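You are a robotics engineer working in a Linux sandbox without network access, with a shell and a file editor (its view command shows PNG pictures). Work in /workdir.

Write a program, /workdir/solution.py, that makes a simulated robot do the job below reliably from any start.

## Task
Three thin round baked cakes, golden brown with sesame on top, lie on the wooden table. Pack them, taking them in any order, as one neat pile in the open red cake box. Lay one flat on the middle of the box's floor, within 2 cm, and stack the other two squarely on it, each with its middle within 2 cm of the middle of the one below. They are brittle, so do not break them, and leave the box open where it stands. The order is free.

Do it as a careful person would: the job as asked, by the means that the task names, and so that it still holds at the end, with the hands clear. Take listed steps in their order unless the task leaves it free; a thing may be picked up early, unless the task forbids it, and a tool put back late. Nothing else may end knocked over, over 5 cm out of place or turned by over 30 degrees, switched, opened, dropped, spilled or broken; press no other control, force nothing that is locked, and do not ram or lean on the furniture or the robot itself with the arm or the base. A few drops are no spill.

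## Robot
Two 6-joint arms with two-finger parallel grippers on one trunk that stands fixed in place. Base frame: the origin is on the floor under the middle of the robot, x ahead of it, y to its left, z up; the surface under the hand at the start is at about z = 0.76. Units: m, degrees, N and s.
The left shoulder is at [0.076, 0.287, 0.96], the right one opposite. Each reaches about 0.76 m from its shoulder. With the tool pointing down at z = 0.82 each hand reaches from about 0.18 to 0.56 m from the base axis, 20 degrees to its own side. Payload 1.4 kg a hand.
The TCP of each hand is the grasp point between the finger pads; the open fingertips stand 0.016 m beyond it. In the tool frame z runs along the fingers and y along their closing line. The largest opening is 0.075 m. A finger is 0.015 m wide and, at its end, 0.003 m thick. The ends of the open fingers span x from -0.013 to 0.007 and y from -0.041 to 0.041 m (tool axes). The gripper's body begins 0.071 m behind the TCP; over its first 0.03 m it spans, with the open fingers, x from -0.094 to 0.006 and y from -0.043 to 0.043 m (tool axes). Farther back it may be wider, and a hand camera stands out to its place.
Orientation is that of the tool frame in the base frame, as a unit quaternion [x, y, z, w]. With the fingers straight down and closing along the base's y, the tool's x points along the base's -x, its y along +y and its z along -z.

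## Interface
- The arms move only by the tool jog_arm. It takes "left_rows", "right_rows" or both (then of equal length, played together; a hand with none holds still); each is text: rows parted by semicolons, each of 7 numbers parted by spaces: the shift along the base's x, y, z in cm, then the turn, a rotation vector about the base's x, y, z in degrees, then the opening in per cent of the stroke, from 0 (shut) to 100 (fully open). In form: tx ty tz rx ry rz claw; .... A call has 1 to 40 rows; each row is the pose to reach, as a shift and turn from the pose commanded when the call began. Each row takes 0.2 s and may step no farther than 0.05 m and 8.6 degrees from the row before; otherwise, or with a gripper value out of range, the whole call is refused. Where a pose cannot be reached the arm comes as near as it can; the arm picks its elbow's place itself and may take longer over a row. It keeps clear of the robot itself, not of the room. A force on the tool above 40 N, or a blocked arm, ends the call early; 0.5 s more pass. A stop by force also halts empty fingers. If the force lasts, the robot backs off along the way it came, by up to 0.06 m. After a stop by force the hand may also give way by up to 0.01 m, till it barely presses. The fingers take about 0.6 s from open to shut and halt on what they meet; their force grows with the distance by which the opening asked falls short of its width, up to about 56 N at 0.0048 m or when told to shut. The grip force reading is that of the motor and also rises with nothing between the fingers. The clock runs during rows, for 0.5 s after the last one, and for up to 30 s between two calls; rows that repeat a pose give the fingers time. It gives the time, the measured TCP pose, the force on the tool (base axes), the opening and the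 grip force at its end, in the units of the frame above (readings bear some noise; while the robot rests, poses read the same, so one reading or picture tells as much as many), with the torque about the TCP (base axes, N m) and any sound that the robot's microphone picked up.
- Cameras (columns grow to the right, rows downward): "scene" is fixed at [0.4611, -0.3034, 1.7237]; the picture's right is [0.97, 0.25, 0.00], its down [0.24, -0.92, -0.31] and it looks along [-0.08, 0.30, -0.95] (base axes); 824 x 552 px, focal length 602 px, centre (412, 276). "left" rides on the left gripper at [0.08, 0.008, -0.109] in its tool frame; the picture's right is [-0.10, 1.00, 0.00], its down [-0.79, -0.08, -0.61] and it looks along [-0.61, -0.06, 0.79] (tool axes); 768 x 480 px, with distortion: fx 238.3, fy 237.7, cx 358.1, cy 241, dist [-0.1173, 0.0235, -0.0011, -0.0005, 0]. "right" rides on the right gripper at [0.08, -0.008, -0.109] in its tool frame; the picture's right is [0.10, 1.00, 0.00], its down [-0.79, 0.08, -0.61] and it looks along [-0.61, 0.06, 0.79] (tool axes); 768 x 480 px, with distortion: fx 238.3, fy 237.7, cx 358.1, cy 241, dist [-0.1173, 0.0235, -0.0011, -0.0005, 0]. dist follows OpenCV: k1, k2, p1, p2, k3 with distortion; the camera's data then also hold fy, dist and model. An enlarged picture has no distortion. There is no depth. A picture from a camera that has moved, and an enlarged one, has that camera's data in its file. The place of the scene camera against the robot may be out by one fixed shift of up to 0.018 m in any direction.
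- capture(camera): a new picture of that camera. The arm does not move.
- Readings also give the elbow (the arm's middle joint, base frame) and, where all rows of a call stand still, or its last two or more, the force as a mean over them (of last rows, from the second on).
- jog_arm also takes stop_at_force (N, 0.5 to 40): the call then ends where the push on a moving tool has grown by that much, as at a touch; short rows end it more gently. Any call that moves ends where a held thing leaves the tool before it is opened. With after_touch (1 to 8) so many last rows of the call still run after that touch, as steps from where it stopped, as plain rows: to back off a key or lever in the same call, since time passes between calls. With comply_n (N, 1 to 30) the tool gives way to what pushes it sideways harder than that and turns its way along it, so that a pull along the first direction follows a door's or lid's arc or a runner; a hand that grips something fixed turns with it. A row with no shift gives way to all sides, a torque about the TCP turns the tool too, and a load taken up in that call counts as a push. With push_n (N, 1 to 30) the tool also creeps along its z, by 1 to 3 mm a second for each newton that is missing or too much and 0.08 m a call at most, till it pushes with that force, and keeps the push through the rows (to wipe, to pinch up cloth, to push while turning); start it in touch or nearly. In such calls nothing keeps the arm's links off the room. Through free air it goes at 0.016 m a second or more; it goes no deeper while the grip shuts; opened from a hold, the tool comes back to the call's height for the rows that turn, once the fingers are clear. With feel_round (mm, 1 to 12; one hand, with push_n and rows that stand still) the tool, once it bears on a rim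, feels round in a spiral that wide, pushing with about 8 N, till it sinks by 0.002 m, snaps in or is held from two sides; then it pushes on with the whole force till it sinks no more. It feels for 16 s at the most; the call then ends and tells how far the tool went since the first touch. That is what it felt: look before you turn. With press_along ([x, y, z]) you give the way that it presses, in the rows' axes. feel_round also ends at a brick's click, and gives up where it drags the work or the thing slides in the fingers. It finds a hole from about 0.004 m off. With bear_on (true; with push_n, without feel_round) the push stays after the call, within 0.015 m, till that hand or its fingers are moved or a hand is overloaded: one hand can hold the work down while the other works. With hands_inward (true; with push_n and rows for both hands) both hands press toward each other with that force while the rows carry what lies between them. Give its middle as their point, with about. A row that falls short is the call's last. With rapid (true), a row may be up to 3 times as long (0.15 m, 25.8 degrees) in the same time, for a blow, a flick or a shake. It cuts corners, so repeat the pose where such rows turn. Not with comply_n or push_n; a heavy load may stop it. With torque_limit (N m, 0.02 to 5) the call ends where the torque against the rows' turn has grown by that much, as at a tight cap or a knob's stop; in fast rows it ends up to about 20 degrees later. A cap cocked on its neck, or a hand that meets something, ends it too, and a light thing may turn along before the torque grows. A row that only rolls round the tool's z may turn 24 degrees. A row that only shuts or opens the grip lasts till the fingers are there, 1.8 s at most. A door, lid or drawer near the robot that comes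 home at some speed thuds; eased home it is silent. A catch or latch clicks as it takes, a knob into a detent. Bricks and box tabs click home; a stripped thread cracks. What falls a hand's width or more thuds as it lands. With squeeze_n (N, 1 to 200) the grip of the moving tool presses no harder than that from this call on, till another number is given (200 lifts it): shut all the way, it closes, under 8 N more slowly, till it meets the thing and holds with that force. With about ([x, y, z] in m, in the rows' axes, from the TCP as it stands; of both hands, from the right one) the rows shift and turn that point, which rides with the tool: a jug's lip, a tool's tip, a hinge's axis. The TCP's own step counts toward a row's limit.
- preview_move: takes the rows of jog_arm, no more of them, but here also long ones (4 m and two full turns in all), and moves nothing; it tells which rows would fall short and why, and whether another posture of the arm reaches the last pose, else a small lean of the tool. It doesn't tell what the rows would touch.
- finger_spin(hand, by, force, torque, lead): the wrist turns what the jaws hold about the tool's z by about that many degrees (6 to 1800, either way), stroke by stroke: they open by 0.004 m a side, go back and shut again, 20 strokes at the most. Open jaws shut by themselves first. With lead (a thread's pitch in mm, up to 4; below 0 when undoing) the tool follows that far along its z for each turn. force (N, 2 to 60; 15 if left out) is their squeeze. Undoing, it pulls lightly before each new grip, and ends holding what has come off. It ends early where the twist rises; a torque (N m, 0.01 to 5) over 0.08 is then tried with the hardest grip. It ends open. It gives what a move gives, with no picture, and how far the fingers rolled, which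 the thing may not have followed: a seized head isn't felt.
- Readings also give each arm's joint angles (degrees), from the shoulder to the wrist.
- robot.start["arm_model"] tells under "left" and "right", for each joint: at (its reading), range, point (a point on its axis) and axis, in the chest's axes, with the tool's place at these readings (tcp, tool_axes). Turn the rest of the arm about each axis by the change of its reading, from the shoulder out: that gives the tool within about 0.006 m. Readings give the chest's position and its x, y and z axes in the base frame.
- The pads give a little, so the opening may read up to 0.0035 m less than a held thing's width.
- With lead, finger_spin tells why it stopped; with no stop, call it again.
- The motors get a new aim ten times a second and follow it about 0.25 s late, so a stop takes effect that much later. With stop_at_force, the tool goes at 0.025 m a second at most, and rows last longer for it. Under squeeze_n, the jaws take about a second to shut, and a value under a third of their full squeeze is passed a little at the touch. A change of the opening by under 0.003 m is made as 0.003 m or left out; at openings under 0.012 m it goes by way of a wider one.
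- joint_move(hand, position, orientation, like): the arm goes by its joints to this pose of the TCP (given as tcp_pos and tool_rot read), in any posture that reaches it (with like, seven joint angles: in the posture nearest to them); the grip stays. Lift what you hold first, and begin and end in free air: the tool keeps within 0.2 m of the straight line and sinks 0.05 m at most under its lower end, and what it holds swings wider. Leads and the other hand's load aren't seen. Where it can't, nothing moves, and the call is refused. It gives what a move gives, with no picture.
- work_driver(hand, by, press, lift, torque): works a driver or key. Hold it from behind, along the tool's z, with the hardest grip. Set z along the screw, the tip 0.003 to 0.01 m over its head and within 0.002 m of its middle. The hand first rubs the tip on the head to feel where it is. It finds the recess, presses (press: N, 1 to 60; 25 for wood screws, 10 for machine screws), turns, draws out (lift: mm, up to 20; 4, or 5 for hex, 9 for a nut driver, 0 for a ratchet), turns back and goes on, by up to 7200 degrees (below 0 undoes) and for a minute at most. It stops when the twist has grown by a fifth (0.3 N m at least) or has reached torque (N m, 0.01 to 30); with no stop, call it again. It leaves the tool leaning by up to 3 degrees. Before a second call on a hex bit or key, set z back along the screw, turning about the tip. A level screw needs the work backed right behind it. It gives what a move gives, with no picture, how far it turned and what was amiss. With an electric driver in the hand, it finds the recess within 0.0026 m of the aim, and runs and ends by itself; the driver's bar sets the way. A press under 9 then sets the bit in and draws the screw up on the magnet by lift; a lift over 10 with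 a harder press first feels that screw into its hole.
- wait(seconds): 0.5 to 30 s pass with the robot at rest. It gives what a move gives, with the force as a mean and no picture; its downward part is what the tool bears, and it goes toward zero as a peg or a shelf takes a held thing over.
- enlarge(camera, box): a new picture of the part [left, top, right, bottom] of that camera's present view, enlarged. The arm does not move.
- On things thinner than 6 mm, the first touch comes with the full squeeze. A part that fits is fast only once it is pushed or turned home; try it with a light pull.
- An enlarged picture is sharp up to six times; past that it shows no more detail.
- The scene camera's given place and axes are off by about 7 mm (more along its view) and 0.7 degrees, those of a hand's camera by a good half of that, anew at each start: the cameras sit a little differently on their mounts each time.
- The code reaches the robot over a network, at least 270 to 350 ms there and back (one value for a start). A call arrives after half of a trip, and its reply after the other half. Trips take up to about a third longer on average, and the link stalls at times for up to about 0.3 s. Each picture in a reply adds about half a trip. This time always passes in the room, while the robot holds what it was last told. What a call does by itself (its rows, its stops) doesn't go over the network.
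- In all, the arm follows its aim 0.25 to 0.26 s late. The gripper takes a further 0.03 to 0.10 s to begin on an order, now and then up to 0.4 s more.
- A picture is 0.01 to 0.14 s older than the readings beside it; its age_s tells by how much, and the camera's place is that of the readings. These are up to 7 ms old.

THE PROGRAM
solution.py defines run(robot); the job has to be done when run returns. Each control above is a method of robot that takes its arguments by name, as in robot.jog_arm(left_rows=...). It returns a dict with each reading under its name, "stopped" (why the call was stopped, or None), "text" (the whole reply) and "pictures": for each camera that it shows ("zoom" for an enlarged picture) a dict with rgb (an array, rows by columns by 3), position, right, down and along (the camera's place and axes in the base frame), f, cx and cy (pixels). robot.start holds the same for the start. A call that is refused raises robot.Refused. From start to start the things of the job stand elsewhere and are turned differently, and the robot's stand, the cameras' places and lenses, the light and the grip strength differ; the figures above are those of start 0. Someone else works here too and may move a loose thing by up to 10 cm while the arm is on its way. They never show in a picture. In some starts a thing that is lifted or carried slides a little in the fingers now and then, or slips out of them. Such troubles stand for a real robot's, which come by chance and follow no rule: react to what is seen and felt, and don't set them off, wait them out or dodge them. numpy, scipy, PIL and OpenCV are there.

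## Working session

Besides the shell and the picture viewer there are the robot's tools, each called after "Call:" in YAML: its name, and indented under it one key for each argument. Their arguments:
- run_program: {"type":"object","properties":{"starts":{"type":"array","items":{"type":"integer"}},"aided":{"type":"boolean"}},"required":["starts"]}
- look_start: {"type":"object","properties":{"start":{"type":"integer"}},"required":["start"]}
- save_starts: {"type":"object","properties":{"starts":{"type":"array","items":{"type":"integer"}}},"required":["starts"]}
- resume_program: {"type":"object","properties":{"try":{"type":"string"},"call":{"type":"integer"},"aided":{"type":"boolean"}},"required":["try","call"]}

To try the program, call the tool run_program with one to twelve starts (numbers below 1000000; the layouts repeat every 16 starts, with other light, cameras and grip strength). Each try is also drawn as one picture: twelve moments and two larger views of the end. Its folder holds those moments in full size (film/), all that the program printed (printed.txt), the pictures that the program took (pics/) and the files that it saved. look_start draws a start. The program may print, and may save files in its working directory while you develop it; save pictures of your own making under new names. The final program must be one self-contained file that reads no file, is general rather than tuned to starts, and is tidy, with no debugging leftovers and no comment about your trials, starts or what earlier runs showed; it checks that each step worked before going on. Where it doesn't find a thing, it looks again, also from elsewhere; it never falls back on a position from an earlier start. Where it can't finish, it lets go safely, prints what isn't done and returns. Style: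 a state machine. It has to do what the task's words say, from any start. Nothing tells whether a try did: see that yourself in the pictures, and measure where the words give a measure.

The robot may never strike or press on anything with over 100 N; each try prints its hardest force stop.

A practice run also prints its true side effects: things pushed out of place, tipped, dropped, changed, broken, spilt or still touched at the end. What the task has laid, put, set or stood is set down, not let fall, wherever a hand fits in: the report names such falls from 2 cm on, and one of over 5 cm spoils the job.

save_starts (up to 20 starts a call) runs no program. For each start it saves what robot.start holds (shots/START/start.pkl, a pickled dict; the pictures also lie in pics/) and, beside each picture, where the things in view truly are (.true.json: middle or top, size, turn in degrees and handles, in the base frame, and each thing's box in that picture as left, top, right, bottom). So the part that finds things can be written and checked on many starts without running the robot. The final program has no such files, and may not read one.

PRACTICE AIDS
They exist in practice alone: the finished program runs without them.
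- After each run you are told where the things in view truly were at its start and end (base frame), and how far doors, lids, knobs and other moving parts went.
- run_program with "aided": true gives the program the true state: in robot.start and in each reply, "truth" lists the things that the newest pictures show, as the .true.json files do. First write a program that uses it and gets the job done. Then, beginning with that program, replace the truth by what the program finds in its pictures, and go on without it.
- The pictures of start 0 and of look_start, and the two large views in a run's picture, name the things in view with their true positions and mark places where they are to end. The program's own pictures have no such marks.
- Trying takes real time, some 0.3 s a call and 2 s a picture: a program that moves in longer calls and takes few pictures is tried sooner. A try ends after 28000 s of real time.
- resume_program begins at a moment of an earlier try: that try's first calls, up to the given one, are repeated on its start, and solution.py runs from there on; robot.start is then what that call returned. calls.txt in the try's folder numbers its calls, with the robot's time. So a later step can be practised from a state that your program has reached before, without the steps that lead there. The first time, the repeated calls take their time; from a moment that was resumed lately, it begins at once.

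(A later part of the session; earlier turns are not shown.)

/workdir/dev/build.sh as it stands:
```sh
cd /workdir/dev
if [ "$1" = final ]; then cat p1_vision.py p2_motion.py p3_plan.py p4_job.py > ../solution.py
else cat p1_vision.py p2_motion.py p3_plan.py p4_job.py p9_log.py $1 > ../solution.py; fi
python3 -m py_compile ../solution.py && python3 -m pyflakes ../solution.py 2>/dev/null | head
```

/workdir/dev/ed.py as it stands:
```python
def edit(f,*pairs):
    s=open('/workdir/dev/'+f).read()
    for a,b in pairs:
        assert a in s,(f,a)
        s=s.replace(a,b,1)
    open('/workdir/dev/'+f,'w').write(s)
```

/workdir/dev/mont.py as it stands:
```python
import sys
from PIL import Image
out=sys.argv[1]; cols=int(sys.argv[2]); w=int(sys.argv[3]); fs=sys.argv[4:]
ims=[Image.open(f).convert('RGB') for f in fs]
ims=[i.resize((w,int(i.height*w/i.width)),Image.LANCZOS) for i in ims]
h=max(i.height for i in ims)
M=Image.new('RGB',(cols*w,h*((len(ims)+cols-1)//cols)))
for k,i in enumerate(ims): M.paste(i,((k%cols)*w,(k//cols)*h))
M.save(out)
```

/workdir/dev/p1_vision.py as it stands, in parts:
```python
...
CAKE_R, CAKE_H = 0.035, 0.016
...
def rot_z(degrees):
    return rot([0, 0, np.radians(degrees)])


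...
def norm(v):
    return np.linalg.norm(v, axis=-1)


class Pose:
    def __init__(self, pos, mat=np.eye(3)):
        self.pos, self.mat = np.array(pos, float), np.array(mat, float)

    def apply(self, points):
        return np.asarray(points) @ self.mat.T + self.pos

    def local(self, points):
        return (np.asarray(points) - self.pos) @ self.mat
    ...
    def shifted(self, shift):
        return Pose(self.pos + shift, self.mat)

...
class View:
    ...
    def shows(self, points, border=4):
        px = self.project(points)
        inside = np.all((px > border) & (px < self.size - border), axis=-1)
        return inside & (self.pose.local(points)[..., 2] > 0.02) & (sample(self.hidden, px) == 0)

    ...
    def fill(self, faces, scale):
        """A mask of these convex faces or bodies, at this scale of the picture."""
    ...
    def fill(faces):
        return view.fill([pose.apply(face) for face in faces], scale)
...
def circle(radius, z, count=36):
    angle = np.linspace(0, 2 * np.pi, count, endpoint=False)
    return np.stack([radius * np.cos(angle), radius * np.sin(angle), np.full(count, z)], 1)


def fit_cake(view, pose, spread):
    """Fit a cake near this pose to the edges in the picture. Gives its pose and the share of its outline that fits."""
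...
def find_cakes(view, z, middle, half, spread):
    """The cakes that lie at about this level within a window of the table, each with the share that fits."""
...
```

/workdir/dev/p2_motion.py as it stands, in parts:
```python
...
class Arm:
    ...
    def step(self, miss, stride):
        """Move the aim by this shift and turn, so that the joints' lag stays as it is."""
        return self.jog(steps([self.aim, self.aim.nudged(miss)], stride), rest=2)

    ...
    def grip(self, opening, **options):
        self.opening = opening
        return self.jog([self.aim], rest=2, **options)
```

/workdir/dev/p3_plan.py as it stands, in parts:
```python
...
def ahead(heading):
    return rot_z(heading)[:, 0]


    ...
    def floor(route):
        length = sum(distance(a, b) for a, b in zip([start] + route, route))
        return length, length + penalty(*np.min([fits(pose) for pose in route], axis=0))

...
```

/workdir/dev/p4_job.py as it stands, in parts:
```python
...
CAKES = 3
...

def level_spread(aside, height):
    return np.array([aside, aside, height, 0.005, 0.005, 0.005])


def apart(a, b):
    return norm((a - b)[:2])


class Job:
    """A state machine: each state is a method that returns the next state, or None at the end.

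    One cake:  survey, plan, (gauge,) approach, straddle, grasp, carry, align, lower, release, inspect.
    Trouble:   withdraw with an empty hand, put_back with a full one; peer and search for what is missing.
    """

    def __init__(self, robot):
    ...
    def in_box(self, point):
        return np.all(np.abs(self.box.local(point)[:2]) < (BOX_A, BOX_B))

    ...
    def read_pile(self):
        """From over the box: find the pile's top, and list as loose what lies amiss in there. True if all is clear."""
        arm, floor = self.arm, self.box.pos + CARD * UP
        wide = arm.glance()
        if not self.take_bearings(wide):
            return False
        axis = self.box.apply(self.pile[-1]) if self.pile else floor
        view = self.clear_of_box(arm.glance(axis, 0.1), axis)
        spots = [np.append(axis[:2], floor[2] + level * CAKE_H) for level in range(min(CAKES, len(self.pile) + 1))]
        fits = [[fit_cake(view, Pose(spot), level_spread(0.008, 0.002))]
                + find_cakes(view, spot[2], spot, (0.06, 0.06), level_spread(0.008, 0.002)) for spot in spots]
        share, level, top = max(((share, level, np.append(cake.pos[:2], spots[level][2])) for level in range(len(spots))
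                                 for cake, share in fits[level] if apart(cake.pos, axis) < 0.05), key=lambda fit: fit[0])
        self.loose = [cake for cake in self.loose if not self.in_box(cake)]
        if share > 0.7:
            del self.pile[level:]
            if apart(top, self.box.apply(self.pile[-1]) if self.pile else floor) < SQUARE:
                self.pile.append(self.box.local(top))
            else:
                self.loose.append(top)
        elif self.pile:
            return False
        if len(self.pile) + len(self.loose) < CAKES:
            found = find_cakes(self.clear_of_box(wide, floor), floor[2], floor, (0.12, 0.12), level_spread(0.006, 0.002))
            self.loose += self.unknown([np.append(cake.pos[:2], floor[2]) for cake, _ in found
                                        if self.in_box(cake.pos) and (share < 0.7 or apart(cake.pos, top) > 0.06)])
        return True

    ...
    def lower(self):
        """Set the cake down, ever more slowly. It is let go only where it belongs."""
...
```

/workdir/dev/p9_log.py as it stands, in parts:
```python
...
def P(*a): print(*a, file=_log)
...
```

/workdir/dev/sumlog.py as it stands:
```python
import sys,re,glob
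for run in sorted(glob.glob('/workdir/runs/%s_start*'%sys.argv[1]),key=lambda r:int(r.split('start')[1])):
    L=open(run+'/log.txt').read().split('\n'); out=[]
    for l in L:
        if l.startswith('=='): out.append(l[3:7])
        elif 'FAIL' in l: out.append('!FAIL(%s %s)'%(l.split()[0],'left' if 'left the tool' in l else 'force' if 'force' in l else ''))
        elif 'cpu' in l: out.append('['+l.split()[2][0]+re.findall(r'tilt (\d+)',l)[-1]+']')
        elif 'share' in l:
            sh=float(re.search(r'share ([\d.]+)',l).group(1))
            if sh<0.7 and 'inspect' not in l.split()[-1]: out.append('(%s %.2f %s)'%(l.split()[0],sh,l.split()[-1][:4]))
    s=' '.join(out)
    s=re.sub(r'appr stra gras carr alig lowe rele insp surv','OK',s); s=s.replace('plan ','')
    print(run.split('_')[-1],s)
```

View /workdir/runs/014_start13/film.png

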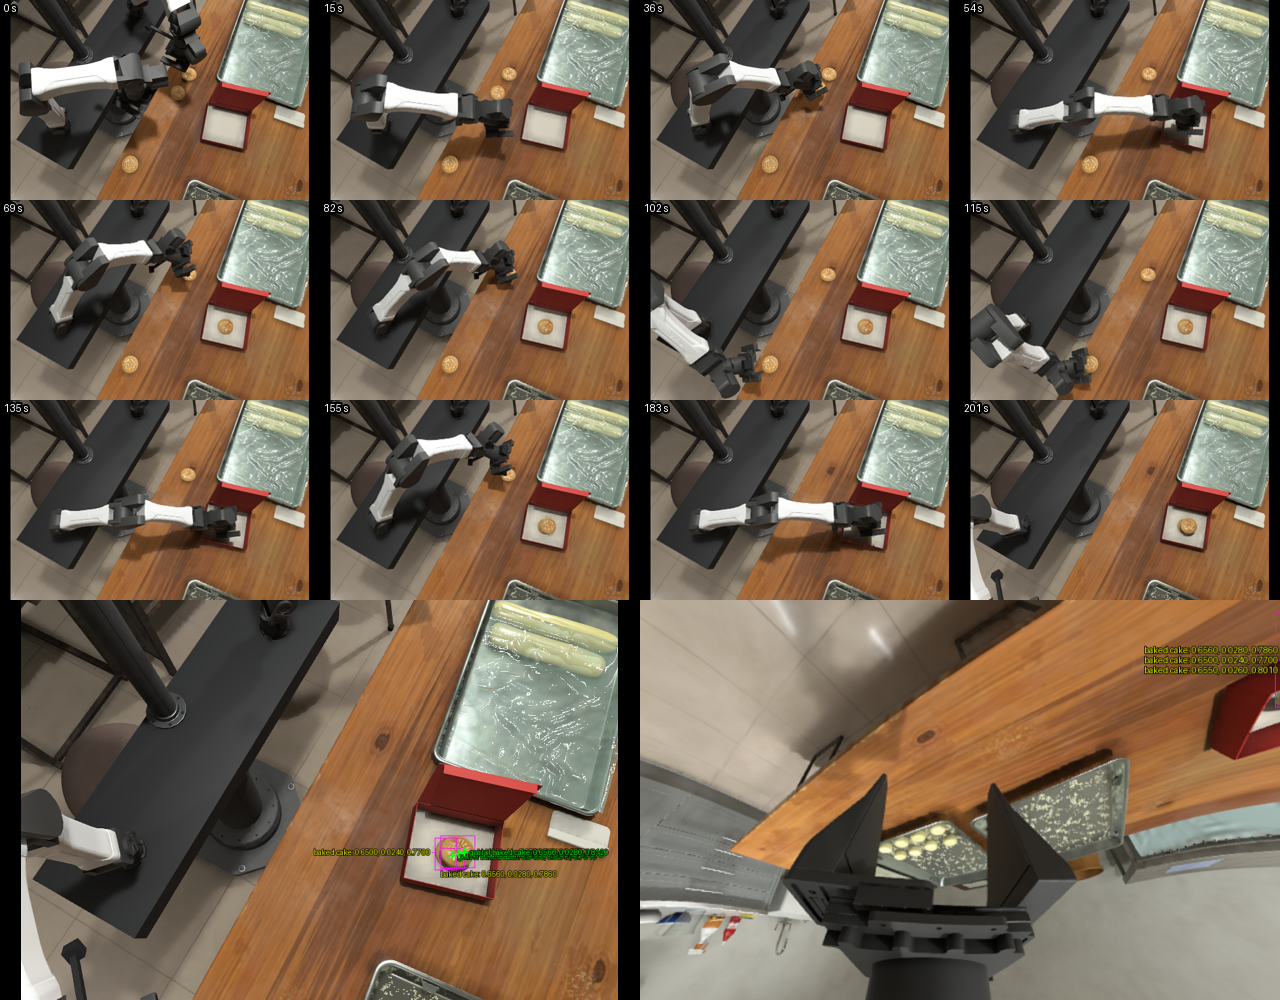

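```bash
cd /workdir/dev && python3 mont.py /tmp/m.png 3 400 ../runs/014_start13/o026* ../runs/014_start13/o027* ../runs/014_start13/o038* ../runs/014_start13/o039* ../runs/014_start13/o040* ../runs/014_start13/o021*; awk '/== plan/{n++} n==4' ../runs/014_start1/log.txt | cut -c1-200 | head -32
```

```text
== plan
   cpu 1.4 left 0.30 [ 450.9 -232.   760. ] hd -25 tilt 48 | 0.25 [646.2 -59.  793. ] hd -32 tilt 50 |
== approach
  t122.4 l n27  at [ 425.3 -217.8  864. ] lag [1.7 1.4 6.1] [-0.9 -0.1  0.4] F [-3.9, 6.4, -0.6] w 0.075 0.1 true [ 452 -234  760]/0  
    found at 760.0 [(array([ 450.8, -232.1,  759.8]), 1.0), (array([643.3, -56.3, 760.2]), 0.93)]
    box share 0.86 hand moves [3.  3.2 1.7] [ 1.3 -1.8  0.2] o025_box.jpg
    bearings True shift [ 25.7  -1.  -11.8] twist [ 4.7  0.5 -1.4] mount [ 2.8 -1.  -1.6]
    cake [ 449.4 -233.   761.2] moved [-1.5 -1.   1.2] lean 0.1 share 1.00 ses 0.214 0.48 o026_approach.jpg
== straddle
  t126.6 l n4  at [ 426.1 -220.3  815.9] lag [ 4.  -0.1 10. ] [-0.5 -0.7  0.1] F [-0.6, -0.9, 1.4] w 0.075 0.1 true [ 452 -234  760]/0  
    cake [ 448.5 -233.5  760.4] moved [-0.9 -0.4  0.4] lean 0.2 share 1.00 ses 0.205 0.44 o027_straddle.jpg
  t129.1 l n4  at [ 421.4 -220.3  783.9] lag [4.1 0.4 7.9] [-0.3 -0.5  0.4] F [0.7, 2.0, 1.5] w 0.075 0.0 true [ 452 -234  760]/0  
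    cake [ 449.1 -234.2  760. ] moved [ 0.6 -0.7 -0. ] lean 0.0 share 0.92 ses 0.193 0.40 o028_straddle.jpg
  t131.7 l n4  at [ 440.2 -234.2  781.6] lag [ 0.  -1.1  6.7] [-0.3 -0.5  0.3] F [-2.8, 5.6, 1.1] w 0.075 0.0 true [ 451 -236  760]/0  
  t133.0 l n1  at [ 442.4 -232.4  781. ] lag [-1.3 -1.1  6.1] [-0.2 -0.4  0.1] F [-3.0, 5.4, 1.5] w 0.075 0.1 true [ 451 -236  760]/0  
  t134.4 l n1  at [ 444.1 -232.2  780.4] lag [-1.4 -0.9  5.5] [-0.3 -0.3  0.3] F [-4.6, 6.5, 0.1] w 0.075 0.1 true [ 451 -236  760]/0  
  t135.8 l n1  at [ 444.1 -232.4  780.7] lag [-1.4 -1.1  3.6] [-0.3 -0.3  0.1] F [-3.6, 5.7, 0.9] w 0.075 0.1 true [ 451 -236  760]/0  
    cake [ 450.8 -234.6  760.6] moved [ 1.6 -0.4  0.6] lean 0.0 share 0.90 ses 0.103 0.37 o029_straddle.jpg
  t137.7 l n1  at [ 446.1 -234.3  780.9] lag [-1.1 -2.7  6.8] [-0.7 -0.6  0.1] F [-4.2, 6.7, 1.1] w 0.075 0.1 true [ 451 -236  760]/0  
  t139.1 l n1  at [ 446.1 -234.3  780.7] lag [-1.1 -2.7  9.1] [-0.7 -0.6  0.1] F [-1.2, 2.8, 1.3] w 0.075 0.0 true [ 451 -236  760]/0  
== grasp
  t141.6 l n1  at [ 446.2 -233.5  778.4] lag [-1.  -1.9  6.8] [-0.2 -0.3  0.1] F [-4.2, 7.6, 1.8] w 0.0678 6.0 true [ 451 -236  760]/0 {'squeeze_n': 4.0} 
  t144.2 l n9  at [ 442.8 -229.7  841.9] lag [ -3.3   2.7 -16. ] [ 1.3  0.7 -0.3] F [4.4, -8.9, -2.4] w 0.068 0.1 true [ 447 -232  775]/8  
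   held [10.5  0.  15.8] place [646.2 -59.  793. ] 50
== withdraw
  t145.8 l n1  at [ 443.7 -231.1  847.7] lag [ -2.4   1.3 -10.2] [ 1.   0.5 -0.2] F [1.4, -4.0, 0.0] w 0.075 0.0 true [ 448 -232  760]/0  
  t146.8 l n1  at [ 442.7 -230.5  853.8] lag [-1.   0.6 -6.2] [ 0.6  0.4 -0.2] F [-2.3, 5.1, -1.6] w 0.075 0.1 true [ 448 -232  760]/0  
== survey
  t152.6 l n24  at [ 269.7  517.7 1000.1] lag [-0.3 -2.3  0.1] [ 0.  -0.2  0.1] F [0.4, -1.3, -0.5] w 0.075 0.1   
    found at 760.0 [(array([ 446.7, -229.9,  759.8]), 1.0), (array([643.3, -56.3, 760.2]), 0.93)]
   box (array([645.2, -58.6, 760. ]), 148) loose [array([ 446.7, -229.9,  760. ])] pile [array([ 0.7, -2.2,  1. ]), array([-1.5, -0.3, 17. ])]
```

View /tmp/m.png

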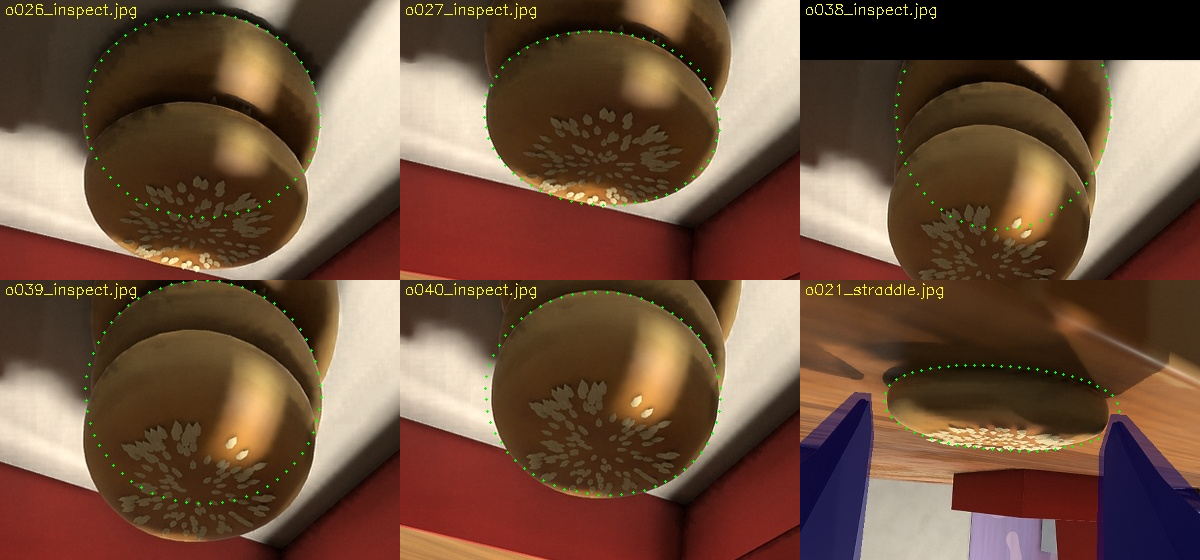

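```bash
cd /workdir/dev && python3 - <<'E'
from ed import edit
edit('p4_job.py',
('''        spots = [np.append(axis[:2], floor[2] + level * CAKE_H) for level in range(min(CAKES, len(self.pile) + 1))]
        fits = [[fit_cake(view, Pose(spot), level_spread(0.008, 0.002))]
                + find_cakes(view, spot[2], spot, (0.06, 0.06), level_spread(0.008, 0.002)) for spot in spots]
        share, level, top = max(((share, level, np.append(cake.pos[:2], spots[level][2])) for level in range(len(spots))
                                 for cake, share in fits[level] if apart(cake.pos, axis) < 0.05), key=lambda fit: fit[0])
        self.loose = [cake for cake in self.loose if not self.in_box(cake)]
        if share > 0.7:
            del self.pile[level:]
''','''        level, top = find_top(view, axis, floor[2], min(CAKES, len(self.pile) + 1))
        self.loose = [cake for cake in self.loose if not self.in_box(cake)]
        if top is not None:
            del self.pile[level:]
'''),
("(share < 0.7 or apart(cake.pos, top) > 0.06)","(top is None or apart(cake.pos, top) > 0.06)"),
('''def level_spread(aside, height):
    return np.array([aside, aside, height, 0.005, 0.005, 0.005])


def apart(a, b):
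    return norm((a - b)[:2])


''',''))
edit('p1_vision.py',
('''class Pose:''','''def apart(a, b):
    """How far two points lie from each other, seen from above."""
    return norm((a - b)[:2])


def level_spread(aside, height):
    """How far a thing that lies level may be from where it is expected."""
    return np.array([aside, aside, height, 0.005, 0.005, 0.005])


class Pose:'''))
open('p1_vision.py','a').write('''

def find_top(view, axis, floor, levels):
    """The level and the foot of the topmost cake of a pile near this axis; both None if no cake shows."""
    best, spread = (0.0, None, None), level_spread(0.008, 0.002)
    for level in range(levels):
        spot = np.append(axis[:2], floor + level * CAKE_H)
        for cake, share in [fit_cake(view, Pose(spot), spread)] + find_cakes(view, spot[2], spot, (0.06, 0.06), spread):
            score = share + 0.1 * level     # the lower cakes of a pile show much of their outline, too
            if share > 0.62 and apart(cake.pos, axis) < 0.05 and score > best[0]:
                best = score, level, np.append(cake.pos[:2], spot[2])
    return best[1:]
''')
E
cat > x_fault.py <<'E'


FAULTS = {581: 'first_off', 590: 'second_off', 571: 'floor_beside', 613: 'hide_cake', 629: 'hide_box', 640: 'box_moved', 664: 'put_back', 536: 'refused', 643: 'third_off', 624: 'box_moved_late'}
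_fault = [None]; _done = set()
def _once(tag):
    if tag in _done: return False
    _done.add(tag); P('  ## fault', tag); return True
_run0 = run
def run(robot):
    tr = robot.start['truth']; tr = tr['things'] if isinstance(tr, dict) else tr
    b = [t for t in tr if t['name'] == 'cake box' and 'top' in t][0]
    _fault[0] = FAULTS.get(round(b['top'][0] * 1000)); P('FAULT', _fault[0])
    _run0(robot)
def _before(name, f):
    g = getattr(Job, name)
    def h(self):
        r = f(self)
        return r or g(self)
    setattr(Job, name, h)
def _mis(self):
    off = {('first_off', 0): (0.0, 0.025, 0), ('second_off', 1): (0.012, -0.016, 0), ('third_off', 2): (-0.02, 0.0, 0)}.get((_fault[0], len(self.pile)))
    if off and _once('off'): self.place = self.place._replace(spot=self.place.spot + off); self.arm.step(np.r_[off, 0, 0, 0], 0.01)
    if _fault[0] == 'floor_beside' and not self.pile and _once('off'):
        off = 0.052 * ahead(self.place.heading); self.place = self.place._replace(spot=self.place.spot + off * 0.9); self.arm.step(np.r_[off * 0.9, 0, 0, 0], 0.01)
        Job.lower(self); self.arm.grip(100); return self.withdraw
_before('lower', _mis)
_scene0 = Job.scene
def _scene(self):
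    v = _scene0(self)
    if _fault[0] == 'hide_box': v.red[:] = 0
    if _fault[0] == 'hide_cake': v.hidden = v.hidden | v.fill([circle(0.07, 0.77) + (0.48, -0.28, 0)], 1)
    return v
Job.scene = _scene
def _carry(self):
    if _fault[0] == 'box_moved' and len(self.pile) == 1 and _once('box'): self.box = Pose(self.box.pos + (-0.03, 0.05, 0), rot_z(8) @ self.box.mat)
    if _fault[0] == 'refused' and _once('ref'): self.robot.jog_arm(left_rows='90 0 0 0 0 0 0')
_before('carry', _carry)
def _align(self):
    if _fault[0] == 'put_back' and len(self.pile) == 1 and _once('pb'): return self.put_back
    if _fault[0] == 'box_moved_late' and len(self.pile) == 1 and _once('box'):
        off = np.array([-0.04, 0.02, 0]); self.box = self.box.shifted(off); self.place = self.place._replace(spot=self.place.spot + off); self.arm.step(np.r_[off, 0, 0, 0], 0.01)
_before('align', _align)
E
sh build.sh x_fault.py
```

```text
(no output)
```

Call:
run_program:
  starts: [0,5,8,15,11,10,3,14,12,1]
  aided: true

```text
start 0: the program ran to its end; ended at 718 s after 338 calls; force stops 0; side effects: none; picture: runs/015_start0/film.png
truly, at the start (base frame, m): baked cake middle [0.354, 0.189, 0.768], turned -10.0 degrees; cake box top [0.581, 0.028, 0.761], turned -149.0 degrees; baked cake middle [0.357, 0.083, 0.768], turned -22.0 degrees; baked cake middle [0.359, -0.318, 0.768], turned -102.0 degrees; cake box lid middle [0.631, -0.056, 0.903], turned to 98.1 degrees (shut 0.0, open 105.0); cake box middle [0.581, 0.028, 0.785], turned -149.0 degrees
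truly, at the end (base frame, m): baked cake middle [0.574, 0.043, 0.77], turned -18.0 degrees; cake box top [0.581, 0.028, 0.761], turned -149.0 degrees; baked cake middle [0.357, 0.083, 0.768], turned -22.0 degrees; baked cake middle [0.359, -0.318, 0.768], turned -102.0 degrees
truly, parts that move: cake box lid turns from 0 (shut) to 105 (open) degrees: 98.1 at the start, 98.1 to 98.2 on the way, 98.2 at the end
Not done: too many tries have failed. 0 of 3 cakes lie squarely in the pile.

start 5: the program ran to its end; ended at 232 s after 127 calls; force stops 0; side effects: none; picture: runs/015_start5/film.png
truly, at the start (base frame, m): baked cake middle [0.368, 0.161, 0.768], turned 95.0 degrees; cake box top [0.59, -0.018, 0.761], turned -44.0 degrees; baked cake middle [0.383, 0.036, 0.768], turned 46.0 degrees; baked cake middle [0.429, -0.27, 0.768], turned 68.0 degrees; cake box middle [0.59, -0.018, 0.785], turned -44.0 degrees; cake box lid middle [0.658, 0.052, 0.903], turned to 98.1 degrees (shut 0.0, open 105.0)
truly, at the end (base frame, m): baked cake middle [0.591, -0.017, 0.77], turned 80.0 degrees; cake box top [0.59, -0.018, 0.761], turned -44.0 degrees; baked cake middle [0.595, -0.015, 0.786], turned 19.0 degrees; baked cake middle [0.596, -0.018, 0.801], turned 88.0 degrees; dough log middle [0.664, 0.61, 0.775]
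truly, parts that move: cake box lid turns from 0 (shut) to 105 (open) degrees: 98.1 at the start, 98.1 to 98.1 on the way, 98.1 at the end

start 8: the program ran to its end; ended at 627 s after 301 calls; force stops 0; side effects: none; picture: runs/015_start8/film.png
truly, at the start (base frame, m): baked cake middle [0.343, 0.183, 0.768], turned 3.0 degrees; cake box top [0.571, 0.054, 0.761], turned -85.0 degrees; baked cake middle [0.333, 0.071, 0.768], turned 156.0 degrees; baked cake middle [0.477, -0.156, 0.768], turned -106.0 degrees; cake box middle [0.571, 0.054, 0.785], turned -85.0 degrees; cake box lid middle [0.669, 0.063, 0.903], turned to 98.1 degrees (shut 0.0, open 105.0)
truly, at the end (base frame, m): baked cake middle [0.617, 0.033, 0.77], turned 5.0 degrees; cake box top [0.581, 0.056, 0.761], turned -86.0 degrees; baked cake middle [0.333, 0.071, 0.768], turned 156.0 degrees; baked cake middle [0.477, -0.156, 0.768], turned -106.0 degrees
truly, parts that move: cake box lid turns from 0 (shut) to 105 (open) degrees: 98.1 at the start, 98.1 to 105 on the way, 104.7 at the end
Not done: too many tries have failed. 0 of 3 cakes lie squarely in the pile.

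start 15: the program ran to its end; ended at 198 s after 98 calls; force stops 0; side effects: none; picture: runs/015_start15/film.png
truly, at the start (base frame, m): baked cake middle [0.336, 0.041, 0.768], turned -75.0 degrees; cake box top [0.613, -0.016, 0.761], turned -32.0 degrees; baked cake middle [0.377, -0.12, 0.768], turned 75.0 degrees; baked cake middle [0.483, -0.283, 0.768], turned -125.0 degrees; cake box middle [0.613, -0.016, 0.785], turned -32.0 degrees; cake box lid middle [0.665, 0.067, 0.903], turned to 98.1 degrees (shut 0.0, open 105.0)
truly, at the end (base frame, m): baked cake middle [0.617, -0.017, 0.77], turned 70.0 degrees; cake box top [0.613, -0.016, 0.761], turned -32.0 degrees; baked cake middle [0.612, -0.018, 0.786], turned -114.0 degrees; baked cake middle [0.614, -0.017, 0.801], turned -89.0 degrees; dough log middle [0.613, 0.56, 0.775]; dough log middle [0.607, 0.631, 0.776]; dough tray middle [0.632, 0.464, 0.776], turned 6.0 degrees
truly, parts that move: cake box lid turns from 0 (shut) to 105 (open) degrees: 98.1 at the start, 98.1 to 98.1 on the way, 98.1 at the end

start 11: the program ran to its end; ended at 414 s after 148 calls; force stops 0; side effects: none; picture: runs/015_start11/film.png
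truly, at the start (base frame, m): baked cake middle [0.358, 0.097, 0.768], turned -93.0 degrees; cake box top [0.629, -0.047, 0.761], turned -53.0 degrees; baked cake middle [0.389, -0.068, 0.768], turned 100.0 degrees; baked cake middle [0.422, -0.254, 0.768], turned -41.0 degrees; cake box middle [0.629, -0.047, 0.785], turned -53.0 degrees
truly, at the end (base frame, m): baked cake middle [0.358, 0.097, 0.768], turned -93.0 degrees; cake box top [0.629, -0.047, 0.761], turned -53.0 degrees; baked cake middle [0.389, -0.068, 0.768], turned 100.0 degrees; baked cake middle [0.422, -0.254, 0.768], turned -41.0 degrees; dough log middle [0.614, 0.61, 0.775]; dough log middle [0.607, 0.681, 0.776]; dough tray middle [0.632, 0.514, 0.776], turned 6.0 degrees; raw cake middle [0.599, -0.744, 0.777]
truly, parts that move: cake box lid turns from 0 (shut) to 105 (open) degrees: 98.1 at the start, 98.1 to 98.1 on the way, 98.1 at the end
Not done: too many tries have failed. 0 of 3 cakes lie squarely in the pile.

start 10: the program ran to its end; ended at 187 s after 101 calls; force stops 0; side effects: none; picture: runs/015_start10/film.png
truly, at the start (base frame, m): baked cake middle [0.45, 0.103, 0.768], turned -35.0 degrees; cake box top [0.64, -0.002, 0.761], turned -128.0 degrees; baked cake middle [0.385, -0.067, 0.768], turned -163.0 degrees; baked cake middle [0.422, -0.165, 0.768], turned 82.0 degrees
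truly, at the end (base frame, m): baked cake middle [0.64, 0.001, 0.77], turned -43.0 degrees; cake box top [0.64, -0.002, 0.761], turned -128.0 degrees; baked cake middle [0.642, 0.002, 0.786], turned -155.0 degrees; baked cake middle [0.645, 0.0, 0.801], turned 82.0 degrees
truly, parts that move: cake box lid turns from 0 (shut) to 105 (open) degrees: 98.1 at the start, 98.1 to 98.1 on the way, 98.1 at the end

start 3: the program ran to its end; ended at 220 s after 116 calls; force stops 0; side effects: none; picture: runs/015_start3/film.png
truly, at the start (base frame, m): baked cake middle [0.305, 0.194, 0.768], turned -58.0 degrees; cake box top [0.664, 0.058, 0.761], turned -54.0 degrees; baked cake middle [0.354, 0.075, 0.768], turned 156.0 degrees; baked cake middle [0.334, -0.199, 0.768], turned -150.0 degrees; cake box middle [0.664, 0.058, 0.785], turned -54.0 degrees; cake box lid middle [0.743, 0.115, 0.903], turned to 98.1 degrees (shut 0.0, open 105.0)
truly, at the end (base frame, m): baked cake middle [0.666, 0.056, 0.77], turned 153.0 degrees; cake box top [0.664, 0.058, 0.761], turned -54.0 degrees; baked cake middle [0.67, 0.056, 0.786], turned -116.0 degrees; baked cake middle [0.668, 0.059, 0.801], turned -13.0 degrees; dough tray middle [0.632, 0.564, 0.776], turned 6.0 degrees; dough log middle [0.614, 0.66, 0.775]; plastic sheet middle [0.658, 0.509, 0.779], its own corners [[0.443, 0.698, 0.804], [0.494, 0.275, 0.766], [0.854, 0.299, 0.801], [0.816, 0.755, 0.798]], 93% lying open; raw cake middle [0.599, -0.694, 0.777]
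truly, parts that move: cake box lid turns from 0 (shut) to 105 (open) degrees: 98.1 at the start, 98.1 to 98.1 on the way, 98.1 at the end

start 14: the program ran to its end; ended at 227 s after 122 calls; force stops 0; side effects: none; picture: runs/015_start14/film.png
truly, at the start (base frame, m): baked cake middle [0.334, 0.16, 0.768], turned -28.0 degrees; cake box top [0.536, 0.009, 0.761], turned 146.0 degrees; baked cake middle [0.336, -0.057, 0.768], turned 114.0 degrees; baked cake middle [0.389, -0.212, 0.768], turned -169.0 degrees; cake box lid middle [0.481, -0.072, 0.903], turned to 98.1 degrees (shut 0.0, open 105.0); cake box middle [0.536, 0.009, 0.785], turned 146.0 degrees
truly, at the end (base frame, m): baked cake middle [0.535, 0.008, 0.77], turned -23.0 degrees; cake box top [0.536, 0.009, 0.761], turned 146.0 degrees; baked cake middle [0.536, 0.006, 0.786], turned -149.0 degrees; baked cake middle [0.54, 0.005, 0.801], turned 123.0 degrees
truly, parts that move: cake box lid turns from 0 (shut) to 105 (open) degrees: 98.1 at the start, 98.1 to 98.1 on the way, 98.1 at the end

start 12: the program ran to its end; ended at 171 s after 93 calls; force stops 0; side effects: none; picture: runs/015_start12/film.png
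truly, at the start (base frame, m): baked cake middle [0.341, 0.121, 0.768], turned 99.0 degrees; cake box top [0.643, -0.036, 0.761], turned 16.0 degrees; baked cake middle [0.396, -0.045, 0.768], turned -78.0 degrees; baked cake middle [0.354, -0.197, 0.768], turned 15.0 degrees; cake box lid middle [0.616, 0.058, 0.903], turned to 98.1 degrees (shut 0.0, open 105.0); cake box middle [0.643, -0.036, 0.785], turned 16.0 degrees
truly, at the end (base frame, m): baked cake middle [0.645, -0.036, 0.77], turned -92.0 degrees; cake box top [0.643, -0.036, 0.761], turned 16.0 degrees; baked cake middle [0.651, -0.03, 0.786], turned -4.0 degrees; baked cake middle [0.636, -0.03, 0.801], turned 91.0 degrees
truly, parts that move: cake box lid turns from 0 (shut) to 105 (open) degrees: 98.1 at the start, 98.1 to 98.1 on the way, 98.1 at the end

start 1: the program ran to its end; ended at 243 s after 131 calls; force stops 0; side effects: none; picture: runs/015_start1/film.png
truly, at the start (base frame, m): baked cake middle [0.336, 0.113, 0.768], turned -162.0 degrees; cake box top [0.624, -0.047, 0.761], turned 148.0 degrees; baked cake middle [0.327, -0.03, 0.768], turned 143.0 degrees; baked cake middle [0.43, -0.221, 0.768], turned -10.0 degrees; cake box lid middle [0.572, -0.131, 0.903], turned to 98.1 degrees (shut 0.0, open 105.0); cake box middle [0.624, -0.047, 0.785], turned 148.0 degrees
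truly, at the end (base frame, m): baked cake middle [0.629, -0.051, 0.77], turned -131.0 degrees; cake box top [0.624, -0.047, 0.761], turned 148.0 degrees; baked cake middle [0.63, -0.051, 0.786], turned 174.0 degrees; baked cake middle [0.629, -0.051, 0.801], turned -23.0 degrees; dough log middle [0.613, 0.56, 0.775]; dough log middle [0.607, 0.631, 0.776]
truly, parts that move: cake box lid turns from 0 (shut) to 105 (open) degrees: 98.1 at the start, 98.1 to 98.1 on the way, 98.1 at the end
```

```bash
cd /workdir/dev && python3 sumlog.py 015 | cut -c1-420; awk '/## fault/{f=1} f' ../runs/015_start0/log.txt | cut -c1-170 | sed -n '8,62p'
```

```text
start0 surv [l35] gaug [l30] appr stra gras carr alig lowe rele insp [r40] gaug [r45] appr stra (cake 0.62 o016) (cake 0.00 o017) with surv peer (cake 0.47 o019) [r45] appr stra (cake 0.00 o023) with surv peer (cake 0.47 o025) [l30] appr stra (cake 0.00 o029) with surv peer (cake 0.51 o031) [l30] appr stra (cake 0.00 o035) with surv peer (cake 0.48 o037) [r45] appr stra (cake 0.00 o041) with surv peer (cake 0.43 o043
start1 surv [l55] gaug [l45] appr stra (cake 0.28 o005) with surv [l45] appr !FAIL(t40.8 ) surv [l45] OK [l50] appr stra gras !FAIL(t122.1 left) with surv [l50] appr stra gras carr alig carr alig lowe rele insp surv [l50] OK [l50] fini
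start3 surv [l40] gaug [l45] OK [l45] appr stra gras carr put_ lowe rele surv [l50] OK [l45] OK [l45] fini
start5 surv [r35] gaug [r35] appr stra (cake 0.07 o004) with surv [r40] OK [r40] appr stra gras carr alig lowe rele insp [r40] OK [l40] gaug [l40] OK [l40] fini
start8 surv [l30] gaug [l30] appr stra gras carr alig lowe with surv peer (cake 0.27 o011) [l40] appr stra (cake 0.00 o015) with surv peer (cake 0.28 o017) [l40] appr stra (cake 0.00 o021) with surv peer (cake 0.26 o023) [l45] appr stra (cake 0.00 o027) with surv peer (cake 0.28 o029) [l40] appr stra (cake 0.00 o033) with surv peer (cake 0.28 o035) [l45] appr surv peer (cake 0.26 o037) [l45] appr stra (cake 0.00 o041
start10 surv [l50] gaug [l45] appr stra (cake 0.09 o004) with surv [l50] OK [l45] OK [l45] OK [l45] fini
start11 surv sear [r40] gaug [r45] appr surv sear [r45] appr surv sear [r45] appr surv sear [r45] appr surv sear [r45] appr surv sear [r45] appr surv sear [r45] appr surv sear [r40] appr surv sear [r40] appr surv sear [r40] appr surv sear [r40] appr surv sear [r40] appr surv sear [r40] appr surv sear [r40] appr surv sear [r40] appr surv sear [r40] appr surv sear [r40] appr surv sear [r40] appr surv sear [r40] appr su
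start12 surv [r45] gaug [r40] OK [r45] OK [r45] OK [r45] fini
start14 surv [l25] gaug [l25] appr stra gras put_ lowe rele surv [l30] appr stra (cake 0.08 o009) with surv [l30] OK [l40] OK [l50] OK [l50] fini
start15 surv peer sear [r40] gaug [r40] OK peer (cake 0.42 o015) sear [r40] OK [r40] appr stra gras carr alig lowe rele insp (box 0.67 o036) surv [r40] fini
== release
  t58.6 l n1  at [581.1  33.  778.1] lag [ 1.1 -1.7  5.2] [-0.4 -0.3 -0.2] F [-0.8, 0.0, 0.9] w 0.075 0.1 true [583  34 762]/0  
  t61.1 l n6  at [577.2  35.7 803.8] lag [ -2.8   1.  -14.1] [ 0.2  1.1 -0.1] F [0.7, -0.2, -2.3] w 0.075 0.2 true [583  34 762]/0  
  t62.9 l n5  at [578.6  36.1 876.4] lag [ -1.4   3.3 -13. ] [ 0.6  1.  -0. ] F [-5.3, 4.1, -2.4] w 0.075 0.1 true [583  34 762]/0  
== inspect
    box share 0.83 hand moves [-0.2 -1.3 -0.2] [-0.3  0.1  0.2] o011_box.jpg
    bearings True shift [-12.4 -13.6 -20.2] twist [ 1.8  6.9 -0.1] mount [-2.4 -2.9  5.6]
    cake [581.6  25.  760.1] moved [ 1.6 17.1 -0.9] lean 0.0 share 0.47 ses 0.187 0.46 o012_inspect.jpg
    found at 761.0 [(array([583. ,  34.4, 760.8]), 0.93)]
   box (array([579.9,   7.9, 760. ]), -149) loose [array([ 359.4, -339.4,  760. ]), array([356. ,  61.4, 760. ]), array([583. ,  34.4, 761. ])] pile []
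== plan
   cpu 2.0 right 0.61 [583.   34.4 761. ] hd 45 tilt 40 | 0.03 [579.9   7.9 761. ] hd 31 tilt 40 |
== gauge
  t71.0 l n18  at [ 268.4  517.8 1000.1] lag [-1.6 -2.2  0.1] [ 0.  -0.   0.3] F [-2.5, -2.9, -2.3] w 0.075 0.1   
  t75.6 r n17  at [402.8 -95.9 928. ] lag [-5.  -1.9 -2. ] [-0.3  0.7 -0.3] F [-3.4, -1.5, -1.2] w 0.075 0.2   
    box share 0.87 hand moves [ -3.7 -15.8   7. ] [ 1.4 -0.2 -3.2] o013_box.jpg
    bearings True shift [ -3.7 -15.8   7. ] twist [ 1.4 -0.2 -3.2] mount [ 0.7 -0.7  2.4]
== plan
   cpu 1.7 right 0.77 [583.   34.4 761. ] hd 40 tilt 45 | 0.11 [579.9   7.9 761. ] hd 32 tilt 45 |
== approach
  t80.9 r n9  at [561.1  14.  864. ] lag [ 0.7 -1.7  5.7] [ 0.3 -0.6 -0.4] F [-5.8, -4.8, 0.5] w 0.075 0.0 true [583  34 762]/0  
    found at 760.0 [(array([ 359.5, -339.4,  759.8]), 0.91)]
    box share 0.79 hand moves [-0.8 -2.9 -3.2] [0.  0.7 0.5] o014_box.jpg
    bearings True shift [ -4.5 -18.7   3.8] twist [ 1.4  0.5 -2.7] mount [ 0.7 -0.7  2.4]
    cake [583.   34.7 761.8] moved [-0.   0.3  0.8] lean 0.1 share 0.93 ses 0.181 0.53 o015_approach.jpg
== straddle
  t85.6 r n4  at [563.9  15.6 817.4] lag [ 3.6 -0.4 10.1] [ 0.4 -0.5 -0.1] F [1.1, 0.0, 2.0] w 0.075 0.1 true [583  34 762]/0  
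    cake [583.1  35.1 761.9] moved [0.2 0.4 0.9] lean 0.0 share 0.62 ses 0.179 0.35 o016_straddle.jpg
  t88.4 r n4  at [560.3  16.7 786.5] lag [ 3.2 -0.   9.4] [ 0.6 -0.7  0.1] F [1.1, -0.2, 2.0] w 0.075 0.0 true [583  34 762]/0  
    cake [583.1  35.1 761. ] moved [0. 0. 0.] lean 0.0 share 0.00 ses 0.016 0.74 o017_straddle.jpg
== withdraw
  t90.4 r n1  at [560.3  16.7 786.5] lag [ 3.2 -0.   9.4] [ 0.6 -0.7  0.1] F [1.2, -1.7, 0.6] w 0.075 0.2 true [583  34 762]/0  
  t92.7 r n7  at [558.9  15.6 847.7] lag [ -1.4  -1.1 -12.3] [-0.3  0.7  0.1] F [6.2, 3.3, -1.9] w 0.075 0.0 true [583  34 762]/0  
== survey
  t97.9 r n20  at [ 269.9 -517.7  998.9] lag [-0.1  2.3 -1.1] [ 0.  -0.5  0. ] F [0.4, -0.4, 0.2] w 0.075 0.1   
    found at 760.0 [(array([582.2,  34.6, 759.5]), 0.84), (array([ 359.5, -339.4,  759.9]), 0.91), (array([356. ,  61.4, 759.6]), 0.72)]
   box (array([579.9,   7.9, 760. ]), -149) loose [array([ 359.5, -339.4,  760. ]), array([356. ,  61.4, 760. ])] pile []
== peer
  t105.7 l n22  at [571.3  12.9 865.8] lag [0.2 0.4 6.5] [-0.2 -0.5  0.5] F [-9.8, 6.3, -1.2] w 0.075 0.1 true [583  34 762]/0  
    box share 0.85 hand moves [3.3 3.2 0.7] [ 0.1 -0.3  0. ] o018_box.jpg
    bearings True shift [ -9.1 -10.4 -19.5] twist [ 1.9  6.6 -0.1] mount [-2.4 -2.9  5.6]
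    cake [581.3  24.5 759.9] moved [ 1.3 16.6 -1.1] lean 0.0 share 0.47 ses 0.187 0.42 o019_peer.jpg
    found at 761.0 [(array([582.5,  35.6, 761.2]), 0.86)]
   box (array([579.9,   7.9, 760. ]), -149) loose [array([ 359.5, -339.4,  760. ]), array([356. ,  61.4, 760. ]), array([582.5,  35.6, 761. ])] pile []
== plan
   cpu 1.7 right 1.04 [582.5  35.6 761. ] hd 46 tilt 45 | 0.11 [579.9   7.9 761. ] hd 32 tilt 45 |
== approach
  t113.7 l n19  at [ 269.5  518.  1000. ] lag [-0.5 -2.   0. ] [ 0.2 -0.   0.2] F [-0.5, -3.1, -1.6] w 0.075 0.0   
  t119.5 r n23  at [561.1  15.1 864.4] lag [-1.   0.5  6.1] [ 0.3 -0.6 -0.2] F [-6.8, -3.5, 0.5] w 0.075 0.1 true [583  34 762]/0  
    found at 760.0 [(array([ 359.5, -339.4,  759.8]), 0.9)]
    box share 0.83 hand moves [-1.9  2.3  1.2] [-0.1 -0.1  0.1] o020_box.jpg
    bearings True shift [ -6.4 -16.4   3.3] twist [ 1.2  0.4 -2.6] mount [ 0.7 -0.7  2.4]
    cake [583.   34.8 761.7] moved [ 0.5 -0.9  0.7] lean 0.1 share 0.93 ses 0.180 0.53 o021_approach.jpg
== straddle
  t124.0 r n4  at [563.7  15.  816. ] lag [1.1 1.3 8.7] [ 0.1 -0.7 -0.2] F [0.2, 0.7, 1.5] w 0.075 0.1 true [583  34 762]/0  
```

```bash
cd /workdir/dev && head -30 ../runs/015_start11/log.txt | cut -c1-170; echo ......; awk '/## fault/{f=1} f' ../runs/015_start8/log.txt | cut -c1-170 | sed -n '10,50p'
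```

```text
FAULT hide_box
== survey
  t3.6 l n13  at [266.5 517.3 998.4] lag [-3.5 -2.7 -1.6] [0.1 0.6 0.1] F [-2.0, -2.1, -1.0] w 0.075 0.2   
  t6.8 r n11  at [ 265.9 -518.9  999.4] lag [-4.1  1.1 -0.6] [-0.3  0.5 -0.3] F [-1.9, 3.0, -2.6] w 0.075 0.1   
   box None loose [] pile []
== search
  t10.6 l n11  at [ 299.   200.5 1049.6] lag [-1.   0.5 -0.4] [-0.1 -0.3 -0. ] F [-5.3, 2.4, -5.4] w 0.075 0.1   
    box share 0.99 hand moves [  2.1 -15.6  12.5] [2.4 0.7 0.5] o001_box.jpg
    bearings True shift [  2.1 -15.6  12.5] twist [2.4 0.7 0.5] mount [-9.3  0.4  2.5]
    found at 760.0 [(array([ 423.5, -274.4,  762.8]), 0.84), (array([386.3, -85.3, 766.6]), 0.85), (array([353.9,  80.4, 765.5]), 0.72)]
   box (array([625.8, -59.2, 760. ]), -52) loose [array([ 423.5, -274.4,  760. ]), array([386.3, -85.3, 760. ]), array([353.9,  80.4, 760. ])] pile []
== plan
   cpu 2.5 right 0.00 [ 423.5 -274.4  760. ] hd 4 tilt 40 | 0.03 [625.8 -59.2 761. ] hd 23 tilt 40 |
== gauge
  t18.2 l n11  at [ 267.   517.6 1000.4] lag [-3.  -2.4  0.4] [-0.1  0.7  0. ] F [-1.5, -3.3, -0.9] w 0.075 0.0   
  t22.5 r n16  at [ 437.5 -138.5  928.5] lag [-4.3 -1.  -1.5] [ 0.2  0.7 -0.1] F [-4.1, -2.1, -1.2] w 0.075 0.1   
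    box share 0.96 hand moves [ -4.2 -18.6  10.1] [ 0.2 -1.5  3.1] o002_box.jpg
    bearings True shift [ -4.2 -18.6  10.1] twist [ 0.2 -1.5  3.1] mount [-2.2  4.8 -5.9]
== plan
   cpu 2.1 right 0.00 [ 423.5 -274.4  760. ] hd 7 tilt 45 | 0.11 [625.8 -59.2 761. ] hd 24 tilt 45 |
== approach
  t27.8 r n7  at [ 395.1 -276.7  857.9] lag [ 0.8  1.1 -0.4] [-0.2  0.4  0.5] F [4.7, -0.6, -0.6] w 0.075 0.1 true [ 422 -270  760]/0  
    found at 760.0 [(array([ 396.1, -257.8,  760.6]), 0.78), (array([363.7, -69.8, 760.8]), 0.82), (array([332.8,  99. , 760.9]), 0.88)]
== survey
  t32.0 r n10  at [ 269.9 -517.4  998.9] lag [-0.1  2.6 -1.1] [ 0.1 -0.3  0.1] F [-2.9, 2.1, -3.6] w 0.075 0.1   
   box (array([625.8, -59.2, 760. ]), -52) loose [] pile []
== search
  t36.2 l n12  at [ 298.7  200.1 1049.3] lag [-1.3  0.1 -0.7] [-0.3 -0.3 -0.3] F [-4.0, 1.9, -4.9] w 0.075 0.1   
    box share 0.99 hand moves [0.3 1.6 0.1] [ 0.   0.2 -0.3] o003_box.jpg
    bearings True shift [  2.4 -14.1  12.6] twist [2.5 0.8 0.2] mount [-9.3  0.4  2.4]
......
  t55.8 l n1  at [609.9  35.7 782.3] lag [-5.2  2.2  2.1] [-0.1 -0.3  0.1] F [4.9, -2.1, -0.2] w 0.0749 0.1 true [604  33 764]/3  
  t58.0 l n7  at [601.1  39.3 849. ] lag [ -8.8   3.6 -11. ] [ 0.4  0.7 -0.1] F [0.0, 0.4, -0.1] w 0.0749 0.1 true [604  34 762]/0  
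== survey
  t63.0 l n19  at [265.7 522.8 997.4] lag [-4.3  2.8 -2.6] [ 0.3 -0.1  0.3] F [-2.0, -2.8, -3.1] w 0.0749 0.1   
    found at 760.0 [(array([ 472.9, -152.1,  760. ]), 1.0), (array([329.7,  74.6, 760.1]), 0.98), (array([613.2,  34.6, 759.3]), 0.78)]
   box (array([577.6,  59.1, 760. ]), -86) loose [array([ 472.9, -152.1,  760. ]), array([329.7,  74.6, 760. ])] pile []
== peer
  t70.0 l n20  at [563.3  67.6 865.8] lag [-5.3  4.4  6.5] [-0.3 -0.6  0.8] F [-3.7, 2.0, -0.4] w 0.0749 0.0 true [614  36 762]/0  
    box share 0.81 hand moves [-0.   0.7  0.2] [-0.1 -0.1  0.1] o010_box.jpg
    bearings True shift [-3.1  3.9 -2.4] twist [ 2.2 -0.7 -1.4] mount [ 0.4 -2.9  1.9]
    cake [586.3  48.6 761.9] moved [  8.7 -10.5   0.9] lean 0.0 share 0.27 ses 0.095 0.15 o011_peer.jpg
    found at 761.0 [(array([613.8,  34.9, 761.1]), 0.89)]
   box (array([577.6,  59.1, 760. ]), -86) loose [array([ 472.9, -152.1,  760. ]), array([329.7,  74.6, 760. ]), array([613.8,  34.9, 761. ])] pile []
== plan
   cpu 1.7 left 1.21 [613.8  34.9 761. ] hd -2 tilt 40 | 0.03 [577.6  59.1 761. ] hd -25 tilt 40 |
== approach
  t75.0 l n5  at [581.3  39.7 865.8] lag [-4.6  3.9  7.1] [-0.4 -0.5 -0.2] F [-0.1, 0.7, 1.8] w 0.0749 0.1 true [614  36 762]/0  
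    found at 760.0 [(array([ 472.9, -152.1,  760. ]), 1.0), (array([329.8,  74.6, 760.1]), 1.0)]
    box share 0.88 hand moves [-0.6  1.4  0.9] [-0.3  0.7 -0.2] o012_box.jpg
    bearings True shift [-3.8  5.2 -1.5] twist [ 1.9 -0.  -1.6] mount [ 0.4 -2.9  1.9]
    cake [613.3  35.3 761.9] moved [-0.5  0.4  0.9] lean 0.1 share 0.87 ses 0.211 0.57 o013_approach.jpg
== straddle
  t79.5 l n4  at [581.7  40.3 817.8] lag [-3.7  4.1 10. ] [-0.6 -0.2 -0.1] F [-1.0, 1.1, 0.6] w 0.0749 0.0 true [614  36 762]/0  
    cake [613.1  35.3 761.1] moved [-0.2  0.   0.1] lean 0.1 share 0.91 ses 0.210 0.55 o014_straddle.jpg
  t82.2 l n4  at [581.7  39.9 782. ] lag [-7.5  7.6  4.1] [-0.1  0.3 -0. ] F [-5.2, 3.0, 2.1] w 0.0749 0.1 true [614  36 762]/0  
  t83.7 l n1  at [588.4  34.3 788. ] lag [-3.8  5.2  5.2] [-0.4 -0.5 -0.1] F [-4.8, 4.3, 0.8] w 0.0749 0.1 true [614  36 762]/0  
  t85.1 l n1  at [586.1  33.4 786.1] lag [-3.4  4.3  3.3] [-0.2 -0.3 -0.3] F [1.9, -1.1, 1.0] w 0.0749 0.1 true [614  36 762]/0  
  t86.5 l n1  at [584.3  35.4 783. ] lag [-5.2  3.9  0.2] [-0.   0.1 -0.1] F [2.9, -0.3, 0.1] w 0.0749 0.1 true [614  36 762]/0  
    cake [613.1  35.3 761. ] moved [0. 0. 0.] lean 0.0 share 0.00 ses 0.020 0.78 o015_straddle.jpg
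== withdraw
  t88.6 l n1  at [584.3  35.4 783. ] lag [-5.2  3.9  0.2] [-0.   0.1 -0.1] F [2.8, -1.5, -0.1] w 0.0749 0.1 true [614  36 762]/0  
  t90.8 l n7  at [577.1  40.6 848.5] lag [ -7.2   5.2 -11.5] [0.7 1.1 0. ] F [0.5, -0.5, -1.9] w 0.0749 0.1 true [614  36 762]/0  
== survey
  t95.6 l n18  at [260.9 523.9 997.6] lag [-9.1  3.9 -2.4] [0.3 0.1 0.3] F [-1.8, -3.3, -2.4] w 0.0749 0.1   
    found at 760.0 [(array([ 472.9, -152.1,  760.1]), 1.0), (array([329.7,  74.6, 760.1]), 0.99), (array([613.2,  34.5, 759.3]), 0.78)]
   box (array([577.6,  59.1, 760. ]), -86) loose [array([ 472.9, -152.1,  760. ]), array([329.7,  74.6, 760. ])] pile []
== peer
  t102.9 l n21  at [562.6  68.7 861.2] lag [-6.   5.4  1.9] [-0.3 -0.5  0.9] F [-8.1, 4.5, -0.7] w 0.0749 0.2 true [614  36 762]/0  
    box share 0.80 hand moves [ 0.6 -1.3  0.2] [ 0.3 -0.7  0.2] o016_box.jpg
    bearings True shift [-3.2  3.9 -2.4] twist [ 2.2 -0.7 -1.4] mount [ 0.4 -2.9  1.9]
    cake [586.2  48.6 761.5] moved [  8.6 -10.4   0.5] lean 0.0 share 0.28 ses 0.094 0.15 o017_peer.jpg
```

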